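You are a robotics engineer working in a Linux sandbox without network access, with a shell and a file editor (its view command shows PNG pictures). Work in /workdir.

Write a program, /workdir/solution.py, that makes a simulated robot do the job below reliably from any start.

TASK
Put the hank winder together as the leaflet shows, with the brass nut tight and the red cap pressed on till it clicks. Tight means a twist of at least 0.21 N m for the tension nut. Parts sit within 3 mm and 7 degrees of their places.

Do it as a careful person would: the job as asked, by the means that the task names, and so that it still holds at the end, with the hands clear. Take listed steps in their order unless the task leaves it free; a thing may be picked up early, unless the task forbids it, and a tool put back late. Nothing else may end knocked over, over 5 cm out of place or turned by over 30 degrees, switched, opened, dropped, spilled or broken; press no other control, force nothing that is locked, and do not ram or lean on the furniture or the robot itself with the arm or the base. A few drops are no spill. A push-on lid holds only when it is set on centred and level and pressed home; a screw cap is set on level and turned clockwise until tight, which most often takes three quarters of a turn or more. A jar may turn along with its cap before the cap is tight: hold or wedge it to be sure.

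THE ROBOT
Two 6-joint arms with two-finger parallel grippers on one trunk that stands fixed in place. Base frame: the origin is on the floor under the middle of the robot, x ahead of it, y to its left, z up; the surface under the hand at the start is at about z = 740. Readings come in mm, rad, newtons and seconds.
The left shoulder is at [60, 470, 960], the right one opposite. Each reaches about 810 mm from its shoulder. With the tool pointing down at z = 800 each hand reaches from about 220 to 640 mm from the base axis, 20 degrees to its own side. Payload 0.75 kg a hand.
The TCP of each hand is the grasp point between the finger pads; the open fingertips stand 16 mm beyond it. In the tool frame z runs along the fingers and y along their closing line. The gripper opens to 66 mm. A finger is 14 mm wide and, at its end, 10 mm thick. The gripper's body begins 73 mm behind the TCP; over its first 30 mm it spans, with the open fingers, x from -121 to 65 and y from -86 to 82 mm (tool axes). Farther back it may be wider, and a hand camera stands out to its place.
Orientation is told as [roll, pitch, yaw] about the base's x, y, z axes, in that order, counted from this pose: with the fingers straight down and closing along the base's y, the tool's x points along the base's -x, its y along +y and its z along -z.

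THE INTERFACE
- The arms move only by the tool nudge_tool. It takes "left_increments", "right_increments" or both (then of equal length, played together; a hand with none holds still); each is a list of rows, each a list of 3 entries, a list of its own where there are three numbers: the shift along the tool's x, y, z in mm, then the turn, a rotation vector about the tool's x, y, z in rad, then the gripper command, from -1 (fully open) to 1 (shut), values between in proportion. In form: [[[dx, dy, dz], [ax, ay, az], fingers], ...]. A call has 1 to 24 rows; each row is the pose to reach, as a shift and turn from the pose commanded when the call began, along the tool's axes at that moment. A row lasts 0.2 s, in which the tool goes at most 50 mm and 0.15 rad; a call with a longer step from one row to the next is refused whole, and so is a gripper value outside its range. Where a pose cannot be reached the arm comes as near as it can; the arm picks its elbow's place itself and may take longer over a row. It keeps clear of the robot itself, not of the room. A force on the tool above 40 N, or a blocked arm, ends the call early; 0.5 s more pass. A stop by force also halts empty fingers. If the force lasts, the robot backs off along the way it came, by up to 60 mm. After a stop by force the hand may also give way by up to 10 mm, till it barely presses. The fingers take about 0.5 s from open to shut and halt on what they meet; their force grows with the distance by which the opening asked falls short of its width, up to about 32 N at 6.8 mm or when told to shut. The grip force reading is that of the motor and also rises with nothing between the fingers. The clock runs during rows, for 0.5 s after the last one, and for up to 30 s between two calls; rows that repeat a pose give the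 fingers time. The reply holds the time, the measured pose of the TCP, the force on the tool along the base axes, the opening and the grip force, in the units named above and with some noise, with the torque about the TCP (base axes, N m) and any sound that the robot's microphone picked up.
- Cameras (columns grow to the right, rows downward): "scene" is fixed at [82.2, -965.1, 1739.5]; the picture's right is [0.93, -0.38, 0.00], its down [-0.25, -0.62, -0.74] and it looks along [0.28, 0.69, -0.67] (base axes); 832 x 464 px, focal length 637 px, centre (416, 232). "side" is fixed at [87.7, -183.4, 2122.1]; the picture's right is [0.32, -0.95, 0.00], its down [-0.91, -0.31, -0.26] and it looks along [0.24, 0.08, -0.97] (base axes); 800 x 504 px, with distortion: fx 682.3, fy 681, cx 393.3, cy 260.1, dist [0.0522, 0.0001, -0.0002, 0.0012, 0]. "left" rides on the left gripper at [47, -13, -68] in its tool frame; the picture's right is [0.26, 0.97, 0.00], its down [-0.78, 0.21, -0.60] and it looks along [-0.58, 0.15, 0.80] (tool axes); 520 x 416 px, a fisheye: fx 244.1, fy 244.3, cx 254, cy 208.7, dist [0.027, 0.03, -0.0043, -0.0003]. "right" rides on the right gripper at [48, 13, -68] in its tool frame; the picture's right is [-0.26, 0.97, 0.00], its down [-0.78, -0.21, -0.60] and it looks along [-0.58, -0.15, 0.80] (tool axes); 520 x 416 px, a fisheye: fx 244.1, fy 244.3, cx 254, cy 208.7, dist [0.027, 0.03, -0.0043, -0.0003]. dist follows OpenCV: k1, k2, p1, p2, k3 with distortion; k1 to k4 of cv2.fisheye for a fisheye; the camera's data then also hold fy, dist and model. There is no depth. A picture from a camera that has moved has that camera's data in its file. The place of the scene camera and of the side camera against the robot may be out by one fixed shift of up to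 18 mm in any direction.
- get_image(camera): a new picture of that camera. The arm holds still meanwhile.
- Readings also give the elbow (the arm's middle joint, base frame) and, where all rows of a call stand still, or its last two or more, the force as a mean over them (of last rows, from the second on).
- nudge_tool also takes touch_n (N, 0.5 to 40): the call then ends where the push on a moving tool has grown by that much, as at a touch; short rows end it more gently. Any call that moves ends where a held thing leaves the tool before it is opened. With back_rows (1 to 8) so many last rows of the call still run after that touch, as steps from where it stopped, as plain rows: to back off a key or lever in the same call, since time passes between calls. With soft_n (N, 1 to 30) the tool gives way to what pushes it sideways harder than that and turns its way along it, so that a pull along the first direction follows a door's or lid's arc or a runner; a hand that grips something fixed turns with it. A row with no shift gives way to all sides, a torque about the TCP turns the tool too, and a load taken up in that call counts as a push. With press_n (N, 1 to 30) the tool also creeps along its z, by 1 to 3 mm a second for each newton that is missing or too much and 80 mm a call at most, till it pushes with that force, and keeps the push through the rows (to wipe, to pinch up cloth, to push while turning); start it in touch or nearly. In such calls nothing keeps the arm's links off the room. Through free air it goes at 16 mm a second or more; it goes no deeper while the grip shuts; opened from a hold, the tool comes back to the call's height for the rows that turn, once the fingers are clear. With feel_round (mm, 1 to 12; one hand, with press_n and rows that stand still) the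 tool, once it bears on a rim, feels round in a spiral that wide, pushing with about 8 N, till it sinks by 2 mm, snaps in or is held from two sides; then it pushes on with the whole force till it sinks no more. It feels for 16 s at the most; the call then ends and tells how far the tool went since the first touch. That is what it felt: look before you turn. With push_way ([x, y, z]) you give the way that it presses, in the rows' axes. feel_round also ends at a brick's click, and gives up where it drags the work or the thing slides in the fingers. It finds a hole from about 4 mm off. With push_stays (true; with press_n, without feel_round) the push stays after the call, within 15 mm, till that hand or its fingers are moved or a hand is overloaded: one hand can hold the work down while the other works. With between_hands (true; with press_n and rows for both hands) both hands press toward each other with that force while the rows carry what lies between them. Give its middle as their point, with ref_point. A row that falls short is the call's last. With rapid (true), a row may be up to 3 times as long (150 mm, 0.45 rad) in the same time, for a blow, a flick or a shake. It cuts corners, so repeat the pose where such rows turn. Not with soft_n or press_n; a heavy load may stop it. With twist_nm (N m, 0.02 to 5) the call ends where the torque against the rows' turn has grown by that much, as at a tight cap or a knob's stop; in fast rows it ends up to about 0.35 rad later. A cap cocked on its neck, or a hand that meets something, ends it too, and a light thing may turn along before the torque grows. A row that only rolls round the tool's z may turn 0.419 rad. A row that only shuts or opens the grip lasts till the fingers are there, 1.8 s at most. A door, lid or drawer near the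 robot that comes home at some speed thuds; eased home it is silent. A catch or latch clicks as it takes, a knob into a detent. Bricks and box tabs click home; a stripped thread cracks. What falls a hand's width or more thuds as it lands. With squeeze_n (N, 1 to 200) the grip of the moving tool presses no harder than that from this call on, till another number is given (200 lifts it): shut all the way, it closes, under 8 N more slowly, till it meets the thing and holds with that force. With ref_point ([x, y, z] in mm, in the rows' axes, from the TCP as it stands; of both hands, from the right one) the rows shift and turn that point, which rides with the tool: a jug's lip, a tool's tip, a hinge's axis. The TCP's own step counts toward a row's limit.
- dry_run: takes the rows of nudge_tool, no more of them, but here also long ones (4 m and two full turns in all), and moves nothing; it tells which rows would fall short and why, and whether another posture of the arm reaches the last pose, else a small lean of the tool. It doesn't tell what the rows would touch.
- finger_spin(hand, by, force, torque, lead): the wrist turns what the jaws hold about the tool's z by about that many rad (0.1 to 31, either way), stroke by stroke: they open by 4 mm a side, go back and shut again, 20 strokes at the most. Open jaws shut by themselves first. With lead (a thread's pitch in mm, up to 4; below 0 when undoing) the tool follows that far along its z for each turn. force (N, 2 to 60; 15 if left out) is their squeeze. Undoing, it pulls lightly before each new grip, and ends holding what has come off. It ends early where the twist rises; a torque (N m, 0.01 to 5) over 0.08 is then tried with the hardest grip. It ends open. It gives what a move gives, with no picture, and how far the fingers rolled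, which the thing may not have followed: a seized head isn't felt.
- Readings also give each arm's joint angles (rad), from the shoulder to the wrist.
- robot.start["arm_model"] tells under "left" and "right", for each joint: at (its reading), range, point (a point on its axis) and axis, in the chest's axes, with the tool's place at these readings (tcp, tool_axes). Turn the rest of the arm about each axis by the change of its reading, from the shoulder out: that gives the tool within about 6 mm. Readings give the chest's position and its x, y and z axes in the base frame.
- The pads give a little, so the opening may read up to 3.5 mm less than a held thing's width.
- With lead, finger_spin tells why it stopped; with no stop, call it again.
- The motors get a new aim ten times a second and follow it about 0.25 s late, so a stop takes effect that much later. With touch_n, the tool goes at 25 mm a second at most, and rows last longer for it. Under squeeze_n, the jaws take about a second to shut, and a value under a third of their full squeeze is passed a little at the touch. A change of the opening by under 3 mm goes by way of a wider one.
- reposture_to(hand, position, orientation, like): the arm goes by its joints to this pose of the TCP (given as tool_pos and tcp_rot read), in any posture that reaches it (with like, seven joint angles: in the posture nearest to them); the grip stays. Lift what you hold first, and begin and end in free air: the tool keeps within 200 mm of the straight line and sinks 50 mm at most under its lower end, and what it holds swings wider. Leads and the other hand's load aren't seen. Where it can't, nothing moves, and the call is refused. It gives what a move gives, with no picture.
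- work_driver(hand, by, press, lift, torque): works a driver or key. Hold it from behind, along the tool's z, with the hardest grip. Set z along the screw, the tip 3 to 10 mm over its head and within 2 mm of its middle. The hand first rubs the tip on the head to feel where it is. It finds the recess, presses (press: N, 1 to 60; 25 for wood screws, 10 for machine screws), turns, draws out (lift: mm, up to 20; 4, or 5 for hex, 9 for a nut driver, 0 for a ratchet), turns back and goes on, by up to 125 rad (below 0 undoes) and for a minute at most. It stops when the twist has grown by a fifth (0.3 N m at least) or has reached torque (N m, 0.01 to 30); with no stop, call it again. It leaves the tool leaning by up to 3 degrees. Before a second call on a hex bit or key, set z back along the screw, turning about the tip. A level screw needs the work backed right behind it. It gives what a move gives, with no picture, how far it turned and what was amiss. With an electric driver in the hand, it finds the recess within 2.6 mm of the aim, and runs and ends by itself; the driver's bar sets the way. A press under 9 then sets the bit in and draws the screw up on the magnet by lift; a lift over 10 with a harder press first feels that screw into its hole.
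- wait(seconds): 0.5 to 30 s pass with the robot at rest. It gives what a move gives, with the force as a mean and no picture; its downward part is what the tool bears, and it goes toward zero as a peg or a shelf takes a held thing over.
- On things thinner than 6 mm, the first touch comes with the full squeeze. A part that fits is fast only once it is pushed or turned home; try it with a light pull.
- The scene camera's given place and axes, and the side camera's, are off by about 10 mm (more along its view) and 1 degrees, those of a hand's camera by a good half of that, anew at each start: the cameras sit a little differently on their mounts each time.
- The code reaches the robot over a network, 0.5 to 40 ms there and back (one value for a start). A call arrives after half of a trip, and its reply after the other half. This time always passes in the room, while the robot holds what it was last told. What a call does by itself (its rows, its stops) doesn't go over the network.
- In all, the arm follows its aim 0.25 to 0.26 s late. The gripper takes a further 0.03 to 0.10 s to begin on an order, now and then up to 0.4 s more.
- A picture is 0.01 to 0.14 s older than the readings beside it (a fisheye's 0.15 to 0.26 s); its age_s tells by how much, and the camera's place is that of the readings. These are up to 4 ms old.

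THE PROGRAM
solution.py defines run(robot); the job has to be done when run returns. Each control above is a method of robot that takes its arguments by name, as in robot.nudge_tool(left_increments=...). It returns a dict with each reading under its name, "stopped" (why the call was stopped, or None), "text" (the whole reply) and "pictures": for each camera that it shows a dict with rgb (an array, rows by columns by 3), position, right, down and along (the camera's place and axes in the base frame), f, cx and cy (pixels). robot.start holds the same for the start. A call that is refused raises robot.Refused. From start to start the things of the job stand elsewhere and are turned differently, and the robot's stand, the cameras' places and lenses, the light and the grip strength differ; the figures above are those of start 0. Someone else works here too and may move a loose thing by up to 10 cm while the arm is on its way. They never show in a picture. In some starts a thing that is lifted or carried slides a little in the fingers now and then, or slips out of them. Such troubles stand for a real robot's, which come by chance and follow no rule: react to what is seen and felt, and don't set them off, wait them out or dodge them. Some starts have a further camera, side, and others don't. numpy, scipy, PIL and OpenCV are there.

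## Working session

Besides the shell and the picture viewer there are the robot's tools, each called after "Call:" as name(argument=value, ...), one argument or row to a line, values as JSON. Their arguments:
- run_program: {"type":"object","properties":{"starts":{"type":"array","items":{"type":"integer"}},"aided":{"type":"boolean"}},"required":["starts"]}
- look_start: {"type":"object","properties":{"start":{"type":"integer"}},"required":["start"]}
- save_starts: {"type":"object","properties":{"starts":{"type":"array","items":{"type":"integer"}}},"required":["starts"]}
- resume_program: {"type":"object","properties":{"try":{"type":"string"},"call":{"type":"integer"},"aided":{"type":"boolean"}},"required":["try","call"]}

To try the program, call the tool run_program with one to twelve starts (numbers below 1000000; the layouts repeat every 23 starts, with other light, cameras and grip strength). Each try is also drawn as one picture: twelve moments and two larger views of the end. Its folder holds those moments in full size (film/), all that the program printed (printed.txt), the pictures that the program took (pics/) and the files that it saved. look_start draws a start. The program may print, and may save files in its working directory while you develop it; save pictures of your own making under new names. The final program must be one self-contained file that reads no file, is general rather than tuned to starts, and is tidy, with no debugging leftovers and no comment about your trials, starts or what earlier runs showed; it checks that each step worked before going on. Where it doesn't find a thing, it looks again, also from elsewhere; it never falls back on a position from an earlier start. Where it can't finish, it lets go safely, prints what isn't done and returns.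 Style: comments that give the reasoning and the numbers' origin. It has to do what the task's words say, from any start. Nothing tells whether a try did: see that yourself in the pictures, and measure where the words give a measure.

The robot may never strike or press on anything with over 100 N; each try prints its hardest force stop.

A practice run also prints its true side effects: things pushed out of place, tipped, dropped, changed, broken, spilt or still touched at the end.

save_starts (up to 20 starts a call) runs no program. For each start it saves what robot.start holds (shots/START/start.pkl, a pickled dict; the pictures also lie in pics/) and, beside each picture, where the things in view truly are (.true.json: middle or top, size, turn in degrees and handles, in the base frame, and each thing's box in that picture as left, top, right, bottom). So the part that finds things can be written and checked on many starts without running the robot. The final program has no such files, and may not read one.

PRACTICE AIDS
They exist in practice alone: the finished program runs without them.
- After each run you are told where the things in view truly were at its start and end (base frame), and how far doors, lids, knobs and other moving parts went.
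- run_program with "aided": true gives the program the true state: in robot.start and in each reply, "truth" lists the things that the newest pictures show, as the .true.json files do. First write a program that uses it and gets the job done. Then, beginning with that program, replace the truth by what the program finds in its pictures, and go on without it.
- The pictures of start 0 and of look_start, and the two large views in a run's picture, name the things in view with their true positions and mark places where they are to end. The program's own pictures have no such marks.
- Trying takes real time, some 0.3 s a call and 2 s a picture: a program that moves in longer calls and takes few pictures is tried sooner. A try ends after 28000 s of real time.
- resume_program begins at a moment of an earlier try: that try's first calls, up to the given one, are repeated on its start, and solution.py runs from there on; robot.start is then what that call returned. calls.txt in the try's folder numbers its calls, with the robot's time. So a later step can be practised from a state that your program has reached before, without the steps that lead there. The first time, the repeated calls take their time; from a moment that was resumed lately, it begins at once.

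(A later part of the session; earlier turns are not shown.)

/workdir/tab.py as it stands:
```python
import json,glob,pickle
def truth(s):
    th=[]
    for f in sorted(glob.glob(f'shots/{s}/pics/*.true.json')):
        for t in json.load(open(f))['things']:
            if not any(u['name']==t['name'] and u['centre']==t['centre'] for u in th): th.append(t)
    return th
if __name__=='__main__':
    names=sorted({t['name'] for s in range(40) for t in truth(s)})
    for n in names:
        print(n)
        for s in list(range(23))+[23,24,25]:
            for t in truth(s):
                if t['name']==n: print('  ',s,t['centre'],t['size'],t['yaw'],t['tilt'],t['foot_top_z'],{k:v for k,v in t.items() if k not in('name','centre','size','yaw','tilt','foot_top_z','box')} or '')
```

```bash
cd /workdir && ls runs/029_start1049/pics | head -30; cat runs/029_start1049/printed.txt | head -20; cat mc.py; cat mont.py; cat off.py
```

```text
000_left.json
000_left.png
000_right.json
000_right.png
000_scene.json
000_scene.png
000_side.json
000_side.png
005_right.json
005_right.png
010_left.json
010_left.png
018_right.json
018_right.png
023_right.json
023_right.png
028_right.json
028_right.png
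034_right.json
034_right.png
039_right.json
039_right.png
043_right.json
043_right.png
048_right.json
048_right.png
053_right.json
053_right.png
058_right.json
058_right.png
The bush: not where it was: bush.
The red cap: no way to take hold of it at [288. 143. 750.].
The red cap: no way to take hold of it at [289. 143. 750.].
The red cap: no way to take hold of it at [289. 143. 750.].
The red cap: no way to take hold of it at [289. 143. 750.].
The red cap: no way to take hold of it at [289. 143. 749.].
The red cap: no way to take hold of it at [289. 143. 750.].
The red cap: no way to take hold of it at [289. 143. 750.].
The red cap: no way to take hold of it at [289. 143. 750.].
The red cap: no way to take hold of it at [289. 142. 750.].
The red cap: no way to take hold of it at [289. 143. 749.].
The red cap: no way to take hold of it at [289. 142. 750.].
The red cap: no way to take hold of it at [289. 142. 749.].
Not done: the red cap could not be found. Not on the winder: red cap, peg, peg.
from t30 import *
def make(seed):
    r=np.random.default_rng(seed); cal=Calibration(); hs={s:FakeHand(s,cal) for s in SHOULDER}
    bx=460+r.choice([0,0,0,0,-50,50]); by=-265+r.choice([0,0,0,-100,100,50,-50])
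    cal.state[30:]=bx+10+r.normal()*8,by+360+r.normal()*5,r.normal()*.015,bx,by,0
    job=Assembler.__new__(Assembler); job.calibration=cal; job.room=room=Room(cal)
    room.leaflet=pose(r.uniform(-13,13)*DEG*Z,(bx+r.uniform(210,300),by+r.uniform(40,290),TABLE)); room.near_edge=bx-177; room.left_edge=by+572
    job.hands=[hs['right'],hs['left']]; job.right,job.left=job.hands
    for h in job.hands: h.q=np.array([0,-.47,2.1,0,1.5,0])
    room.map_fixtures()
    for k in (6,4,1,0,2,3,5,7,8,9):
        p=room.parts[k]; s=p.shape
        if s is GUIDE: p.pose=room.board@pose(90*DEG*Z,(90,-125,749)); continue
        H=room.heights(); W=H.widened(1)
        while True:
            xy=place_of(room.board)[:2]+(r.uniform(-190,200),r.uniform(-222,205))
            lying=r.random()<{BUSH:.5,PEG:.5,CAP:.3,NUT:.1,SPOOL:.1}.get(s,0)
            T=about(Z,r.uniform(0,6.3))@about(Y,lying*(84 if s is PEG else 90)*DEG)@at(-s.middle)
            level=749 if np.all(abs(apply(inv(room.board),np.r_[xy,0])[:2])<BOARD.half-3) else 740
            T=at(np.r_[xy,level-apply(T,s.solid)[:,2].min()])@T; P=apply(T,s.solid)
            if W.gap(T[None],s.solid)[0]>-.3 and room.on_table(np.r_[xy,0][None])[0] and (apply(inv(room.leaflet),P)[:,0]<-25).all() and min(norm(xy-S[:2]) for S in SHOULDER.values())<690: break
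        p.pose=T
    return job
def why(job,p):
    pl=job.planner(p); sp=pl.space; shape=p.shape; T=p.pose; o=''
    if shape.round: T=frame(Z+1e-3*X,axis_of(T),place_of(T))
    poses=np.concatenate([side@spins(shape) for side in([T,flipped(shape,T)] if shape.reversible else [T])])
    if shape is ARM: poses=np.concatenate([poses @ at(shape.middle) @ about(X, skew * DEG) @ at(-shape.middle) for skew in (0,7, -7, 14, -14, 21, -21)])
    for h in job.hands:
        n=np.zeros(5,int)
        for row in pl.grasps:
            t=(poses@np.array([g.tool for g in row])[:,None]).reshape(-1,4,4); g=row[0]
            t=t[axis_of(t)[:,2]<-np.cos(63*DEG)]
            t=t[room_to_limits(h.joints_for(t))>0]; n[0]+=len(t)
            t=t[room_to_limits(h.joints_for(at(60*Z)@t))>0]; n[1]+=len(t)
            t=t[sp.tight.gap(t,gripper_fingers(g.opening))>1]; n[2]+=len(t)
            t=t[sp.tight.gap(at(25*way_out(t))@t,gripper_fingers(g.opening))>1]; n[3]+=len(t)
            t=t[sp.body.gap(t,BODY)>2]; n[4]+=len(t)
        o+=' %s%s'%(h.side[0],n.tolist())
    return o+' picks %d'%len(pl.picks(p.pose,pl.grasps))
def play(job,verbose=False):
    out=[];bad=[]
    for p in job.room.parts:
        o=p.shape.name[-5:]+':'; done=False
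        for k in range(6):
            m=job.planner(p).plan(); q=p
            if m is None and p.shape is ARM:
                t=time.time(); d=job.planner(p).pull()
                if d: o+='PULL%s%s(%.1f,%.0fs) '%(d.hand.side[0],place_of(d.seat.pose-p.pose).round(),d.cost,time.time()-t); p.pose=d.seat.pose; continue
            if m is None:
                T=p.pose
                try: q,spot=job.in_the_way(p)
                except Trouble: p.pose=T; break
                m=job.planner(q).plan(None,spot); o+='[%s]'%q.shape.name[-5:]
                if m is None: break
            o+='%s%.0f(%.1f)'%(m.hand.side[0],np.degrees(m.grasp.lean),m.cost); q.pose=m.seat.pose
            if m.seat.final: done=True; break
            tl=np.degrees(angle(axis_of(q.pose),Z)); o+='>%d,%d/%.0f '%(*q.middle[:2],tl)
            if tl<30: q.pose=at(np.r_[q.middle[:2],apply(q.pose,q.shape.solid)[:,2].min()])@(about(Z,np.arctan2(q.pose[1,0],q.pose[0,0])))
        if not done:
            c=p.middle; bad.append('%d %s board%s leaf %.0f reach %.0f/%.0f tilt %.0f yaw %.0f'%(job.room.parts.index(p),o,apply(inv(job.room.board),c).round().astype(int).tolist(),apply(inv(job.room.leaflet),c)[0],*[norm((c-SHOULDER[s])[:2]) for s in('right','left')],np.degrees(angle(axis_of(p.pose),Z)),np.degrees(np.arctan2(*(p.pose[1::-1,0] if p.shape is ARM else p.pose[1::-1,2]))))+why(job,p))
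        p.pose=job.seat_of(p).pose; p.fitted=True; job.nut_tight=job.room.parts[3].fitted; out.append(o)
    if verbose: print(' | '.join(out))
    return bad,sum(o.count('>') for o in out)
if __name__=='__main__':
    n=0;f=0;R=[]
    for seed in eval(sys.argv[1]):
        t=time.time(); bad,relays=play(make(seed),len(sys.argv)>2); n+=1; f+=bool(bad); R.append(relays)
        if bad: print(seed,*bad,sep='\n   ' if len(bad)>1 else ' ',flush=True)
    print(f,'of',n,'relays',np.mean(R),'cpu',time.process_time())
import sys,cv2,glob,numpy as np
def mont(files,cols=4,scale=1.0,out='v/m.png'):
    ims=[]
    for f in files:
        im=cv2.imread(f) if isinstance(f,str) else f
        im=cv2.resize(im,None,fx=scale,fy=scale,interpolation=cv2.INTER_AREA if scale<1 else cv2.INTER_CUBIC)
        if isinstance(f,str): cv2.putText(im,f.split('/')[-1][:-4],(4,14),0,.5,(0,255,255),1)
        ims.append(im)
    H=max(i.shape[0] for i in ims);W=max(i.shape[1] for i in ims)
    ims=[np.pad(i,((0,H-i.shape[0]),(0,W-i.shape[1]),(0,0))) for i in ims]
    while len(ims)%cols: ims.append(ims[0]*0)
    cv2.imwrite(out,np.vstack([np.hstack(ims[i:i+cols]) for i in range(0,len(ims),cols)]))
if __name__=='__main__':
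    mont(sys.argv[4:],int(sys.argv[1]),float(sys.argv[2]),sys.argv[3])
import pickle,sys
import lib
from lib import *
from mont import mont
from crop import crop
from calv import grid as drawgrid
np.set_printoptions(precision=2,suppress=True,linewidth=170)
class FakeHand:
    def __init__(s,side,cal): s.load=None; s.side=side; s.calibration=cal; s.casts=[]; s.slots=slice(0,15) if side=='left' else slice(15,30)
    tool_at=Hand.tool_at; joints_for=Hand.joints_for
def load(run):
    LOG,state=pickle.load(open(f'runs/{run}/log.pkl','rb'))[:2]; cal=Calibration(); cal.state=state; hs={s:FakeHand(s,cal) for s in SHOULDER}; V=[]
    for d in LOG:
        v=View.__new__(View); v.__dict__.update(d); v.raw=d['raw'] if 'raw' in d else cv2.imdecode(d['png'],1); v.hand=hs[d['side']]; v.edges={}; v.shaded=bool(d.get('load')); v.locate(); V.append(v)
    return V,cal,hs
def plane(v,T,u,w,ur,wr,k,gamma=.6,step=10):
    U,W=np.meshgrid(np.arange(*ur,1/k),np.arange(wr[1],wr[0],-1/k)); P=apply(T,(U[...,None]*u+W[...,None]*w).reshape(-1,3)).reshape(U.shape+(3,))
    im=sample(v.raw,v.project(P))[...,::-1]; im=(255*(im/255.)**gamma).astype(np.uint8)
    return drawgrid(im,ur[0],-wr[1],k,step,ysign=-1)
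from tab import truth
def gauge(cal,s):
    th={t['name']:t for t in truth(s)}; b=th['winder parts board']
    return BOARD.pose(cal.state)@inv(pose((b['yaw']+90)*DEG*Z,(*b['centre'][:2],0)))
def loadold(s):
    fn=f'v/old{s}.pkl'
    import os
    if not os.path.exists(fn):
        log,pics=pickle.load(open(f'runs/006_start{s}/log.pkl','rb')); cal=Calibration(); hs={k:FakeHand(k,cal) for k in SHOULDER}; W=[]; found=False
        for p in [p for p in pics if p['cam']=='right']+[p for p in pics if p['cam']=='left']:
            h=hs[p['cam']]; h.q=inverse(h.side,read_pose(p['state'],h.side)); h.width=p['state'][h.side+'_width']; v=View(h,p); v.balance(); W.append(v)
            if not found: found=cal.find_plates(v)
            if found and h.width>60: cal.add(v,True)
        os.makedirs(f'runs/old_start{s}',exist_ok=True)
        pickle.dump(([dict({k:getattr(v,k) for k in('q','width','raw','focal','centre','dist','read_mount','white')},side=v.hand.side,tag='') for v in W if v.width>60],cal.state),open(f'runs/old_start{s}/log.pkl','wb')); open(fn,'w')
    return load(f'old_start{s}')
NAMES={'cork drag washer':WASHER,'feed spool':SPOOL,'tension cone':CONE,'line guide':GUIDE,'arm bush':BUSH,'winding arm':ARM,'hank peg':PEG,'tension nut':NUT,'spindle cap':CAP}
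def overlay(v,shape,T,size=200,r=None,text=''):
    c=apply(T,shape.middle); uv=v.project(c); r=244/norm(v.eye-c)*(r or max(shape.radius,shape.height/2)*1.35+8); im=crop(v.raw[...,::-1].copy(),*uv,r,size)
    e=shape.edges; eye=apply(inv(T),v.eye); a,b=(dot(eye-e[:,:3],e[:,k:k+3])>.05*norm(eye-shape.middle)*(e[:,15]>0) for k in(6,9)); m=((a!=b)|a&(e[:,15]>0))&shape.unhidden(e[:,:3],eye)
    W=apply(T,e[m,:3]); U=v.project(W)
    for u,ok in zip((U-uv)*size/(2*r)+size/2-.5,v.shows(W)): cv2.circle(im,(int(u[0]*16),int(u[1]*16)),12,(255,0,255) if ok else (0,128,0),-1,cv2.LINE_AA,4)
    cv2.putText(im,text,(2,12),0,.42,(0,255,255)); return im
def best_views(V,c,n=3):
    W=sorted([v for v in V if v.clear(v.project(c+15*np.vstack([np.eye(3),-np.eye(3)]))).all()],key=lambda v:norm(v.eye-c)); out=[]
    for v in W:
        if len(out)<n and all(angle(v.eye-c,w.eye-c)>.3 for w in out): out.append(v)
    return out
def getrun(s): return load(f'008_start{s}') if s in(0,22) else loadold(s)
import glob as _g
def getrun(s):
    r=[f.split('/')[1] for f in sorted(_g.glob(f'runs/*_start{s}/log.pkl')) if not f.startswith(('runs/old','runs/00') ) or f.startswith(('runs/008','runs/009'))]
    for run in r[::-1]:
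        try:
            o=load(run)
            if len(o[0])>=15: return o
        except Exception: pass
    return loadold(s)
def loadat(run):
    """views located with the state that followed them"""
    V,cal,hs=load(run); S=[v.state for v in V[1:]]+[cal.state]
    for v,s in zip(V,S): v.after=s; v.locate(s)
    return V,cal,hs
SH={s.name:s for s in NAMES.values()}
def inhand(v):
    name,gt,T0=v.load; shape=SH[name]
    G=np.array([at(BITE+sh)@about(Y,t*DEG)@at(-BITE)@inv(gt) for sh in [(0,0,0)]+[(x,0,z) for x in(-4,4) for z in(-4,4)] for t in(0,-12,12,-28,28)])
    return shape,Fit(shape,[v],v.tool@G,(4,3,2,1.2,.8),(6,.5,6,.015,.3,.015),v.tool)
```

```bash
cd /workdir && python mont.py 4 0.8 v/m.png runs/029_start1049/pics/000_right.png runs/029_start1049/pics/000_left.png runs/029_start1049/pics/005_right.png runs/029_start1049/pics/010_left.png runs/029_start1049/pics/018_right.png runs/029_start1049/pics/023_right.png runs/029_start1049/pics/028_right.png runs/029_start1049/pics/034_right.png; cat tab.py; ls runs/029_start1049; cat src/d_hand.py
```

```text
import json,glob,pickle
def truth(s):
    th=[]
    for f in sorted(glob.glob(f'shots/{s}/pics/*.true.json')):
        for t in json.load(open(f))['things']:
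            if not any(u['name']==t['name'] and u['centre']==t['centre'] for u in th): th.append(t)
    return th
if __name__=='__main__':
    names=sorted({t['name'] for s in range(40) for t in truth(s)})
    for n in names:
        print(n)
        for s in list(range(23))+[23,24,25]:
            for t in truth(s):
                if t['name']==n: print('  ',s,t['centre'],t['size'],t['yaw'],t['tilt'],t['foot_top_z'],{k:v for k,v in t.items() if k not in('name','centre','size','yaw','tilt','foot_top_z','box')} or '')
calls.txt
film
film.png
pics
printed.txt
solution.py
# ------------------------------------------------------------------------------------------------ the hands

def friction_band(q):
    """Middle and half width of the range of (command - angle) in which each joint sticks.

    Measured by driving the joints to and fro. The shoulder's grows with the arm's weight, so with its reach.
    """
    lever = 306 * np.sin(q[1] + 0.196) + FOREARM * np.sin(q[1] + q[2])
    middle = np.array([0, 0.5 - 0.0022 * lever, -0.35, 0, -0.15, 0])
    half = np.array([0.14, 0.62 + 0.001 * lever, 0.45, 0.05, 0.18, 0.13])
    return middle * DEG, half * DEG


class Load:
    """A part in the fingers, and its pose in tool axes. It stands in for the grasp as that has turned out."""

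    def __init__(self, part, grasp, tool):
        self.part, self.opening, self.width = part, grasp.opening, grasp.width
        self.origin, self.pose = tool @ inv(grasp.tool), inv(grasp.tool)

    @property
    def tool(self):
        return inv(self.pose)


class Hand:
    """One arm. Its joints are springs with dry friction; the readings tell exactly where they have got to."""

    def __init__(self, robot, side, calibration, sounds):
        self.robot, self.side, self.calibration, self.sounds = robot, side, calibration, sounds
        self.slots = slice(0, 15) if side == "left" else slice(15, 30)
        self.casts = []
        self.note(robot.start)
        self.lead = friction_band(self.q)[0]  # how far each joint's command is believed to be ahead of its angle
        self.ways = np.zeros(6)  # which way each joint went when that was last known
        self.friction = np.ones(6)  # this arm's bands against the usual ones; learnt as it goes
        self.opening = OPEN
        self.load = None

    def note(self, reading):
        self.reading = reading
        self.q = inverse(self.side, read_pose(reading, self.side))
        self.width = reading[self.side + "_width"]
        self.listen(reading)

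    def listen(self, reply):
        self.sounds += " ".join(re.findall(r"heard:(.*)", reply.get("text", ""))).replace(",", " ").split()

    def tool_at(self, q):
        error = self.calibration.state[self.slots]
        return at(error[6:9]) @ forward(self.side, q + error[:6])

    def joints_for(self, T, least_elbow=STRAIGHTEST):
        error = self.calibration.state[self.slots]
        return inverse(self.side, at(-error[6:9]) @ T, least_elbow + error[2]) - error[:6]

    @property
    def tool(self):
        return self.tool_at(self.q)

    @property
    def holding(self):
        return self.load is not None and self.width > self.load.width - 6

    @property
    def slack(self):
        """A resting shoulder sticks till its command has gone on by up to 0.45 degrees: so many mm at the tool."""
        return 0.45 * DEG * max(norm((place_of(self.tool) - SHOULDER[self.side])[:2]), 400)

    @property
    def bearing(self):
        """Whether something pushes the tool up; on a free way down, the joints' friction reads as about 5 N."""
        return self.reading[self.side + "_ft_force"][2] > 5.5

    def band(self, q):
        middle, half = friction_band(q)
        return middle, half * self.friction

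    def send(self, steps, **options):
        """One call, from poses relative to the last command. False if it was stopped."""
        rows = [[place_of(step).tolist(), turn_of(step).tolist(), 1 - 2 * self.opening / OPEN] for step in steps]
        try:
            self.note(self.robot.nudge_tool(**{self.side + "_increments": rows}, **options))
        except self.robot.Refused as refusal:
            raise Trouble(f"a move was refused ({refusal})") from None
        if self.reading["stopped"]:  # the command is then the measured pose
            self.lead, self.ways = np.zeros((2, 6))
        return not self.reading["stopped"]

    def commands(self, path):
        """Commands for the rows of path, and the way that each joint goes last. Each leads by its friction."""
        middle, half = self.band(self.q)
        angles, ways, commands = self.q, 0, [self.q + self.lead]
        wanted = self.q + np.clip(self.lead, middle - half, middle + half)
        for q in path:
            middle, half = self.band(q)
            moves = abs(q - angles) > 0.025 * DEG
            ways = np.where(moves, np.sign(q - angles), ways)
            wanted = np.where(moves, q + middle + ways * half, wanted)
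            angles = np.where(moves, q, angles)
            # Where a joint turns back its command leaps, and a row may take only 50 mm and 0.15 rad.
            step = inv(forward(self.side, commands[-1])) @ forward(self.side, wanted)
            excess = max(1, norm(place_of(step)) / 45, norm(turn_of(step)) / 0.135)
            commands.append(commands[-1] + (wanted - commands[-1]) / excess)
        return np.array(commands), ways

    def learn(self, before, ways):
        """After a move through free air: a joint that has turned back shows how wide its band is."""
        middle, half = self.band(self.q)
        if norm(self.q - before) < 0.15:
            excess = ways * (self.lead - middle) / half - 1
            learnt = self.friction * (1 + (ways * self.ways < 0) * np.clip(0.25 * excess, -0.15, 0.15))
            self.friction = np.clip(learnt, 0.5, 1.8)
            middle, half = self.band(self.q)
        # A joint that has moved trails at the band's edge; one that has not is somewhere within the band.
        moved = (ways != 0) & (abs(self.q - before) > 0.06 * DEG)
        self.lead = np.where(moved, middle + ways * half, np.clip(self.lead, middle - half, middle + half))
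        self.ways = np.where(moved, ways, self.ways)

    def play(self, path, pressing=False, **options):
        """Take the joints through the rows of path. False if something has stopped them.

        pressing: the tool may be held up. It then pushes with 1 to 2 N for each mm that it falls short, and the
        next call takes that push off again.
        """
        path, stops = list(path), 0
        while path:
            before, rows, path = self.q, path[:24], path[24:]
            commands, ways = self.commands(rows)
            poses = forward(self.side, commands)
            arrived = self.send(inv(poses[0]) @ poses[1:], **options)
            if arrived:
                self.lead = commands[-1] - self.q
                if not pressing:
                    self.learn(before, ways)
            if self.load and not self.holding:
                raise Trouble("it is not between the fingers")
            if not arrived:
                stops += 1
                if self.q[2] > STRETCHED or stops > 2:
                    return False
                path = rows[norm(np.array(rows) - self.q).argmin():] + rows[-1:] + path
        return True

    def line(self, goal, pace, start=None, least_elbow=STRAIGHTEST):
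        """Joint rows that take the wrist straight to a tool pose, gently at both ends; pace is in mm a row."""
        q = np.array([self.q if start is None else self.joints_for(start), self.joints_for(goal)])
        ends = self.tool_at(q)
        wrists = place_of(ends) - WRIST_TO_TCP * axis_of(ends)
        length = max(norm(wrists[1] - wrists[0]) + WRIST_TO_TCP * angle(*axis_of(ends)),
                     280 * abs(q[1] - q[0])[3:].sum())  # so the wrist's joints turn by under 0.1 rad a row
        count = int(length / pace) + 3
        speeds = np.minimum(np.minimum(np.arange(count) + 1, count - np.arange(count)), 3)
        shares = (np.cumsum(speeds) / speeds.sum())[:, None]
        poses = self.tool_at(q[0] + shares * (q[1] - q[0]))
        poses[:, :3, 3] = wrists[0] + shares * (wrists[1] - wrists[0]) + WRIST_TO_TCP * axis_of(poses)
        return self.joints_for(poses, least_elbow)

    def go(self, goal, pace=8.0, **options):
        path = self.line(goal, pace)
        return self.play([*path, path[-1]], **options)

    def miss(self, goal, point):
        """How far a point that rides with the tool is from where it would be with the tool at goal."""
        return apply(self.tool, point) - apply(goal, point)

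    def steer(self, goal, point, sink, **options):
        """A small move that puts point where goal has it; sideways only, unless it is to sink.

        Turning back, the shoulder and the elbow miss by some mm. So the elbow rests and the shoulder only ever sinks,
        while the waist and the wrist, which have little friction, make up the rest with a lean of under a degree.
        """
        def error(q):
            T = self.tool_at(q)
            return np.r_[(apply(goal, point) - apply(T, point)) * (1, 1, sink), 25 * turn_of(goal @ inv(T))]

        q, joints = self.q, np.eye(6)[[0, 1, 3, 4, 5] if sink else [0, 3, 4, 5]]
        for _ in range(2):
            slopes = np.array([error(q) - error(q + 1e-3 * joint) for joint in joints]) / 1e-3
            q = q + np.linalg.solve(slopes @ slopes.T + 50 * np.eye(len(joints)), slopes @ error(q)) @ joints
        return self.play([q] * 2, **options)

    def settle(self, goal, point, tolerance):
        """In free air, from above: correct until point is within tolerance of its goal sideways, and not above it."""
        for _ in range(6):
            miss = self.miss(goal, point)
            if norm(miss[:2]) > 4 or miss[2] > 12:
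                self.go(at(max(miss[2] - 12, min(miss[2], 4)) * Z) @ goal)
            elif miss[2] > 1.2 or norm(miss[:2]) > tolerance:
                self.steer(goal, point, miss[2] > 1.2)
            else:
                break

    def lower(self, goal, point, step, way=Z):
        """Go down to goal step by step, or until the tool is held up. Gives the height that is left.

        In long steps the elbow joins in, which makes them less exact.
        """
        left, long = self.miss(goal, point)[2], step > 5
        for height in [*np.linspace(left, 0, max(int(np.ceil(left / step)), 0) + 1)[1:], -2]:
            if height < 0 and (long or left < 1.8 or self.bearing):
                break  # the step beyond the goal is only for a shoulder that still sticks
            aim = at(height / way[2] * way) @ goal
            arrived = self.go(aim, 5, pressing=True) if long else self.steer(aim, point, True, pressing=True)
            left = self.miss(goal, point)[2]
            if left > height + self.slack * (1 if self.bearing else 2) + 4 * long or not arrived:
                break
        return left

    def roll(self, turn, step, **options):
        """Turn the last joint alone, by step a row; all else keeps its command."""
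        command = self.q + self.lead + turn * np.eye(6)[5]
        arrived = self.send(about(Z, np.linspace(0, turn, int(abs(turn) / step) + 2)[1:]), **options)
        if arrived:
            self.lead = command - self.q
        return arrived

    def grip(self, opening, **options):
        self.opening = opening
        self.play([self.q] * 3, **options)

    def look(self):
        """A picture is up to 0.26 s old, so the arm first gets time to settle."""
        self.note(self.robot.wait(seconds=0.5))
        reply = self.robot.get_image(camera=self.side)
        self.listen(reply)
        view = View(self, reply["pictures"][self.side])
        view.balance()
        return view
```

View /workdir/v/m.png

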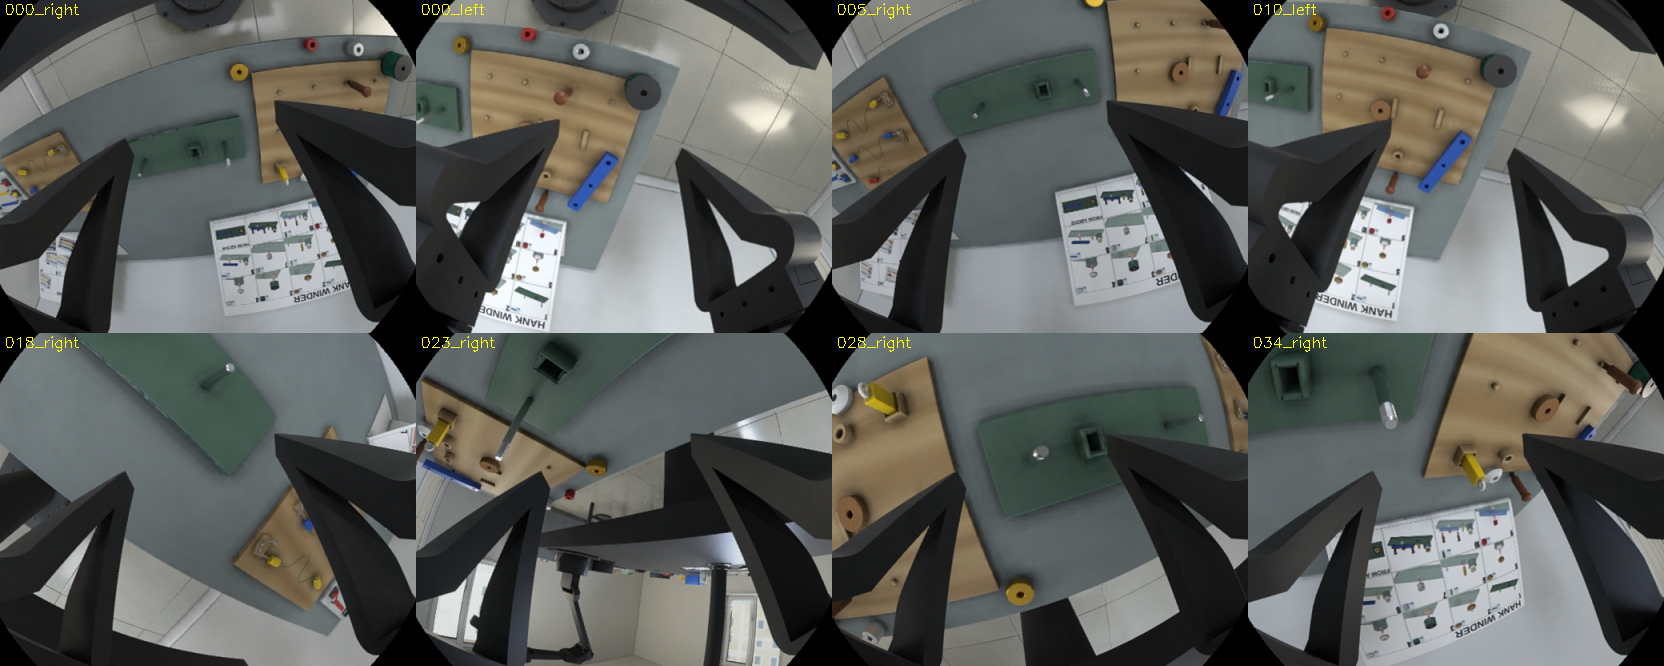

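```bash
cd /workdir && cp -r src bak/src_031b 2>/dev/null; cat ed.py; cat dbg.py; grep -n "find_plates" src/*.py dbg.py; cat src/a_geometry.py | sed -n 1,80p
```

```text
def rep(fn,*pairs):
    p='/workdir/'+fn; s=open(p).read()
    for a,b in zip(pairs[::2],pairs[1::2]):
        assert s.count(a)==1,(fn,s.count(a),a[:70]); s=s.replace(a,b)
    open(p,'w').write(s)
import pickle,time,traceback,builtins
np.set_printoptions(precision=1,suppress=True,linewidth=170)
LIMIT=2600; import resource
LOG=[]; CALLS=[]; EXTRA={'calls':CALLS}; NOW={'t':0,'n':0}; JOB=[]
_say=open('say.txt','w'); _tr=open('trace.txt','w')
def say(*a): builtins.print('%d %.0f'%(NOW['n'],NOW['t']),*a,file=_say,flush=True)
def print(*a,**k):
    if 'file' not in k: say('PRINT',*a)
    if 'file' in k or re.match('The winder is|Not done|CRASH|pics',str(a[0])): builtins.print(*a,**k)
_look=Hand.look
def look(self):
    v=_look(self); d={k:getattr(v,k) for k in('q','width','focal','centre','dist','read_mount','white')}; d.update(png=cv2.imencode('.jpg',v.raw,[cv2.IMWRITE_JPEG_QUALITY,99,cv2.IMWRITE_JPEG_SAMPLING_FACTOR,cv2.IMWRITE_JPEG_SAMPLING_FACTOR_444])[1],side=self.side,tag=EXTRA.get('tag',''),truth=self.reading.get('truth'),time=self.reading['time'],state=self.calibration.state.copy(),load=self.load and (self.load.part.shape.name,self.load.tool,self.load.pose),call=NOW['n'],parts=[(p.pose,p.fitted) for p in JOB[0].room.parts]); v.n=len(LOG); v.log=d; LOG.append(d); return v
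Hand.look=look
def save(job): r=job.room; EXTRA['room']=(r.leaflet,r.near_edge,r.left_edge); pickle.dump((LOG,job.calibration.state,EXTRA),open('log.pkl','wb'))
def deg(a): return np.round(np.degrees(a),1)
def desc(T,shape): return '%s %s tilt %.0f'%(shape.name,apply(T,shape.middle).round(1),np.degrees(angle(axis_of(T),Z))) if T is not None else shape.name+' NONE'
class Spy:
    def __init__(s,r): s.r=r; s.start=r.start; s.Refused=r.Refused
    def __getattr__(s,name):
        def call(**k):
            o=getattr(s.r,name)(**k); NOW['n']+=1
            if name=='get_image':
                if 'heard' in o.get('text',''): say('! image heard')
                return o
            if o['time']>LIMIT: raise SystemError('time limit')
            NOW['t']=o['time']; side=k.get('hand') or ('left' if 'left_increments' in k else 'right')
            rows=k.get(side+'_increments',[]); extra=[l for l in o['text'].split('\n') if not re.match(r'(left_|right_|time|chest|\w+ joints allow|stops so far)',l)]
            print(NOW['n'],'%.1f'%o['time'],side[0],len(rows),{a:b for a,b in k.items() if 'incr' not in a} or '',np.array(o[side+'_tool_pos']),'F',np.array(o[side+'_ft_force']),'w',o[side+'_width'],'q',np.array2string(np.array(o[side+'_joint angles'])[[0,1,3,4,5,6]],precision=2),' '.join(extra)[:300],file=_tr,flush=True)
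            if o['stopped'] or 'heard' in o['text'] or 'out of reach' in o['text']: say('!',side[0],re.sub(r'stopped in row|\(\w+ hand\)|\(the readings.*?\)|; the commanded.*?one','',' '.join(extra))[:120])
            return o
        return call
def wrap(cls,name,after=None,before=None):
    f=getattr(cls,name)
    def g(self,*a,**k):
        b=before(self,*a,**k) if before else None; n=NOW['n']; r=f(self,*a,**k)
        if after: after(self,r,b,NOW['n']-n,*a,**k)
        return r
    setattr(cls,name,g)
F=lambda h:np.array(h.reading[h.side+'_ft_force'])
wrap(Worker,'__init__',lambda s,*a:JOB.append(s))
wrap(Worker,'survey',lambda s,*a:say('survey',len(LOG),'leaflet',s.room.leaflet is not None and place_of(s.room.leaflet),'missing',[p.shape.name for p in s.room.parts if p.pose is None]))
wrap(Worker,'search',lambda s,r,b,n,parts,*a:n and say('search',len(LOG),[desc(p.pose,p.shape) for p in parts]))
wrap(Worker,'find_plates',lambda s,*a:say('plates',s.calibration.state[30:]))
wrap(Worker,'look_at_base',lambda s,r,b,*a:(BASE not in r.edges or norm(s.calibration.state[33:35]-b[33:35])>1) and say('base',r.n,BASE in r.edges,(s.calibration.state-b)[33:]*(1,1,57.3)),lambda s,*a:s.calibration.state.copy())
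wrap(Handler,'take',lambda s,r,b,n,p,m:say('took w',m.hand.width),lambda s,p,m:say('MOVE',len(LOG)-1,desc(p.pose,p.shape),m.hand.side[0],'lean %.0f z %.0f'%(np.degrees(np.arctan2(-m.grasp.tool[0,2]-m.grasp.tool[1,2],-m.grasp.tool[2,2])),apply(m.grasp.tool,BITE)[2]),'cost %.1f'%m.cost,'final' if m.seat.final else 'relay tilt %.0f'%np.degrees(angle(axis_of(m.seat.pose),Z))))
wrap(Handler,'drag',lambda s,r,*a:say('DRAG',r))
wrap(Handler,'straddle',lambda s,r,b,n,p,m:say(' miss',m.hand.miss(m.tool,BITE)))
def _m(s,r,b,n,l,v):
    v.log['seen']=r; v.log['by']=_caller()
    if r is None: return say(' inhand',v.n,'NONE')
    d=r@inv(l.pose); e=place_of(v.tool@r-s.seat_of(l.part).pose); say(' inhand',v.n,apply(d,BITE)-BITE,'tilt',deg(turn_of(d)[1]),'err %s'%e if norm(e)<15 else '')
wrap(Handler,'measure',_m)
import inspect as _i
def _caller(): return _i.currentframe().f_back.f_back.f_back.f_code.co_name
wrap(Hand,'lower',lambda h,r,b,n,g,p,step,*a:_caller()!='straddle' and say('  lower',_caller(),step,'from',b,'to',h.miss(g,p),'F %.0f'%F(h)[2]),lambda h,g,p,*a:h.miss(g,p))
wrap(Assembler,'seen_seated',lambda s,r,b,n,p,v:say('SEEN' if r else 'NOT SEEN',p.shape.name,v[0].n,'+%d'%n if n else ''))
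wrap(Assembler,'enter',lambda s,r,b,n,h,*a:say(' enter',r is not None,'calls',n,'fr',h.friction))
wrap(Assembler,'seated',lambda s,r,b,n,p,T:_caller()=='insert' and say(' held',len(LOG)-1,place_of(T-s.seat_of(p).pose),'' if r else 'DOUBT'))
wrap(Assembler,'search_winder',lambda s,r,b,n,p:say('on winder',len(LOG),desc(p.pose,p.shape)))
wrap(Assembler,'press_with_fingertips',lambda s,*a:say('FINGERTIPS',s.cap_holds))
TW=[]
wrap(Assembler,'twist',lambda s,r,*a:TW.append(round(r*100)))
wrap(Assembler,'screw_down',lambda s,*a:(say('screw',s.nut_tight,TW),TW.clear()))
wrap(Assembler,'tighten',lambda s,r,b,n,h:TW.append('=%.2f w %.1f %.1f'%(r,b,h.width)),lambda s,h:(TW.append('T'),h.width)[1])
wrap(Assembler,'press',lambda s,r,b,n,h,t,p:say(' press',n,s.cap_holds,h.miss(t,p)))
wrap(Assembler,'straighten',lambda s,*a:say('STRAIGHTENED'))
wrap(Handler,'follow_arm',lambda s,r,*a:say(' arm' if r else ' ARM UNSEEN',deg(turn_of(inv(s.seat_of(s.part(ARM)).pose)@s.part(ARM).pose)[2]),place_of(inv(s.seat_of(s.part(ARM)).pose)@s.part(ARM).pose)))
_run=run
def run(robot):
    try: _run(Spy(robot))
    except Exception: say(traceback.format_exc()); print('CRASH')
    finally:
        save(JOB[0]); print('pics',len(LOG),'cpu %.0f'%time.process_time(),'mem',resource.getrusage(0).ru_maxrss//1024,'fitted',sum(p.fitted for p in JOB[0].room.parts))
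src/b_camera.py:233:    def find_plates(self, view):
src/g_worker.py:60:    def find_plates(self):
src/g_worker.py:70:                calibration.find_plates(view)
src/g_worker.py:92:            self.find_plates()
src/g_worker.py:141:        view = self.find_plates()
src/h_task.py:177:                    self.find_plates()
src/h_task.py:446:                self.find_plates()
dbg.py:43:wrap(Worker,'find_plates',lambda s,*a:say('plates',s.calibration.state[30:]))
"""Assemble the hank winder.

The hand cameras first calibrate both arms on the edges of the parts board and of the winder's base. Then each
part is found, picked up, measured in the fingers, threaded on and checked, in the leaflet's order. A part that is
out of the right arm's reach, or lies on its side, is first set down upright on a free spot.

Lengths are in mm, angles in rad, poses are 4 x 4 matrices. Sizes of things and colours are measured in calibrated
hand camera pictures; the robot's figures are from its description.
"""
import re
from functools import lru_cache

import cv2
import numpy as np
from scipy.spatial.transform import Rotation

cv2.setNumThreads(1)

X, Y, Z = np.eye(3)
DEG = np.pi / 180
CROSS = np.array([np.pad(np.cross(np.eye(3), axis), (0, 1)).ravel() for axis in (X, Y, Z)])  # v @ CROSS: v x (.)
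TABLE = 740.0


class Trouble(Exception):
    """A step did not work; the caller looks again and tries anew."""


# ------------------------------------------------------------------------------------------------ poses

def norm(v):
    return np.sqrt(dot(v, v))


def unit(v):
    return v / (norm(v)[..., None] + 1e-12)


def dot(a, b):
    return np.einsum("...i,...i", a, b)


def angle(a, b):
    return np.arccos(np.clip(dot(unit(a), unit(b)), -1, 1))


def pose(turn=(0, 0, 0), shift=(0, 0, 0)):
    """Pose(s) from rotation vector(s) and position(s)."""
    turn = np.asarray(turn, float)
    K = (turn @ CROSS).reshape(turn.shape[:-1] + (4, 4))
    amount = np.sqrt(dot(turn, turn) + 1e-18)[..., None, None]
    return at(shift) @ (np.eye(4) + np.sin(amount) / amount * K + (1 - np.cos(amount)) / amount ** 2 * K @ K)


def about(axis, amount):
    return pose(np.multiply.outer(amount, axis))


def at(position):
    T = np.zeros(np.shape(position)[:-1] + (4, 4)) + np.eye(4)
    T[..., :3, 3] = position
    return T


def frame(x, z, origin):
    """Pose(s) with the given z axis and the x axis as near to x as that allows."""
    z = unit(np.asarray(z, float))
    x = unit(x - z * dot(x, z)[..., None])
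    x, z, origin = np.broadcast_arrays(x, z, origin)
    T = at(origin)
    T[..., :3, :3] = np.stack([x, np.cross(z, x), z], -1)
    return T


def inv(T):
    return np.linalg.inv(T)


def turn_of(T):
    return Rotation.from_matrix(T[..., :3, :3].reshape(-1, 3, 3)).as_rotvec().reshape(T.shape[:-2] + (3,))
```

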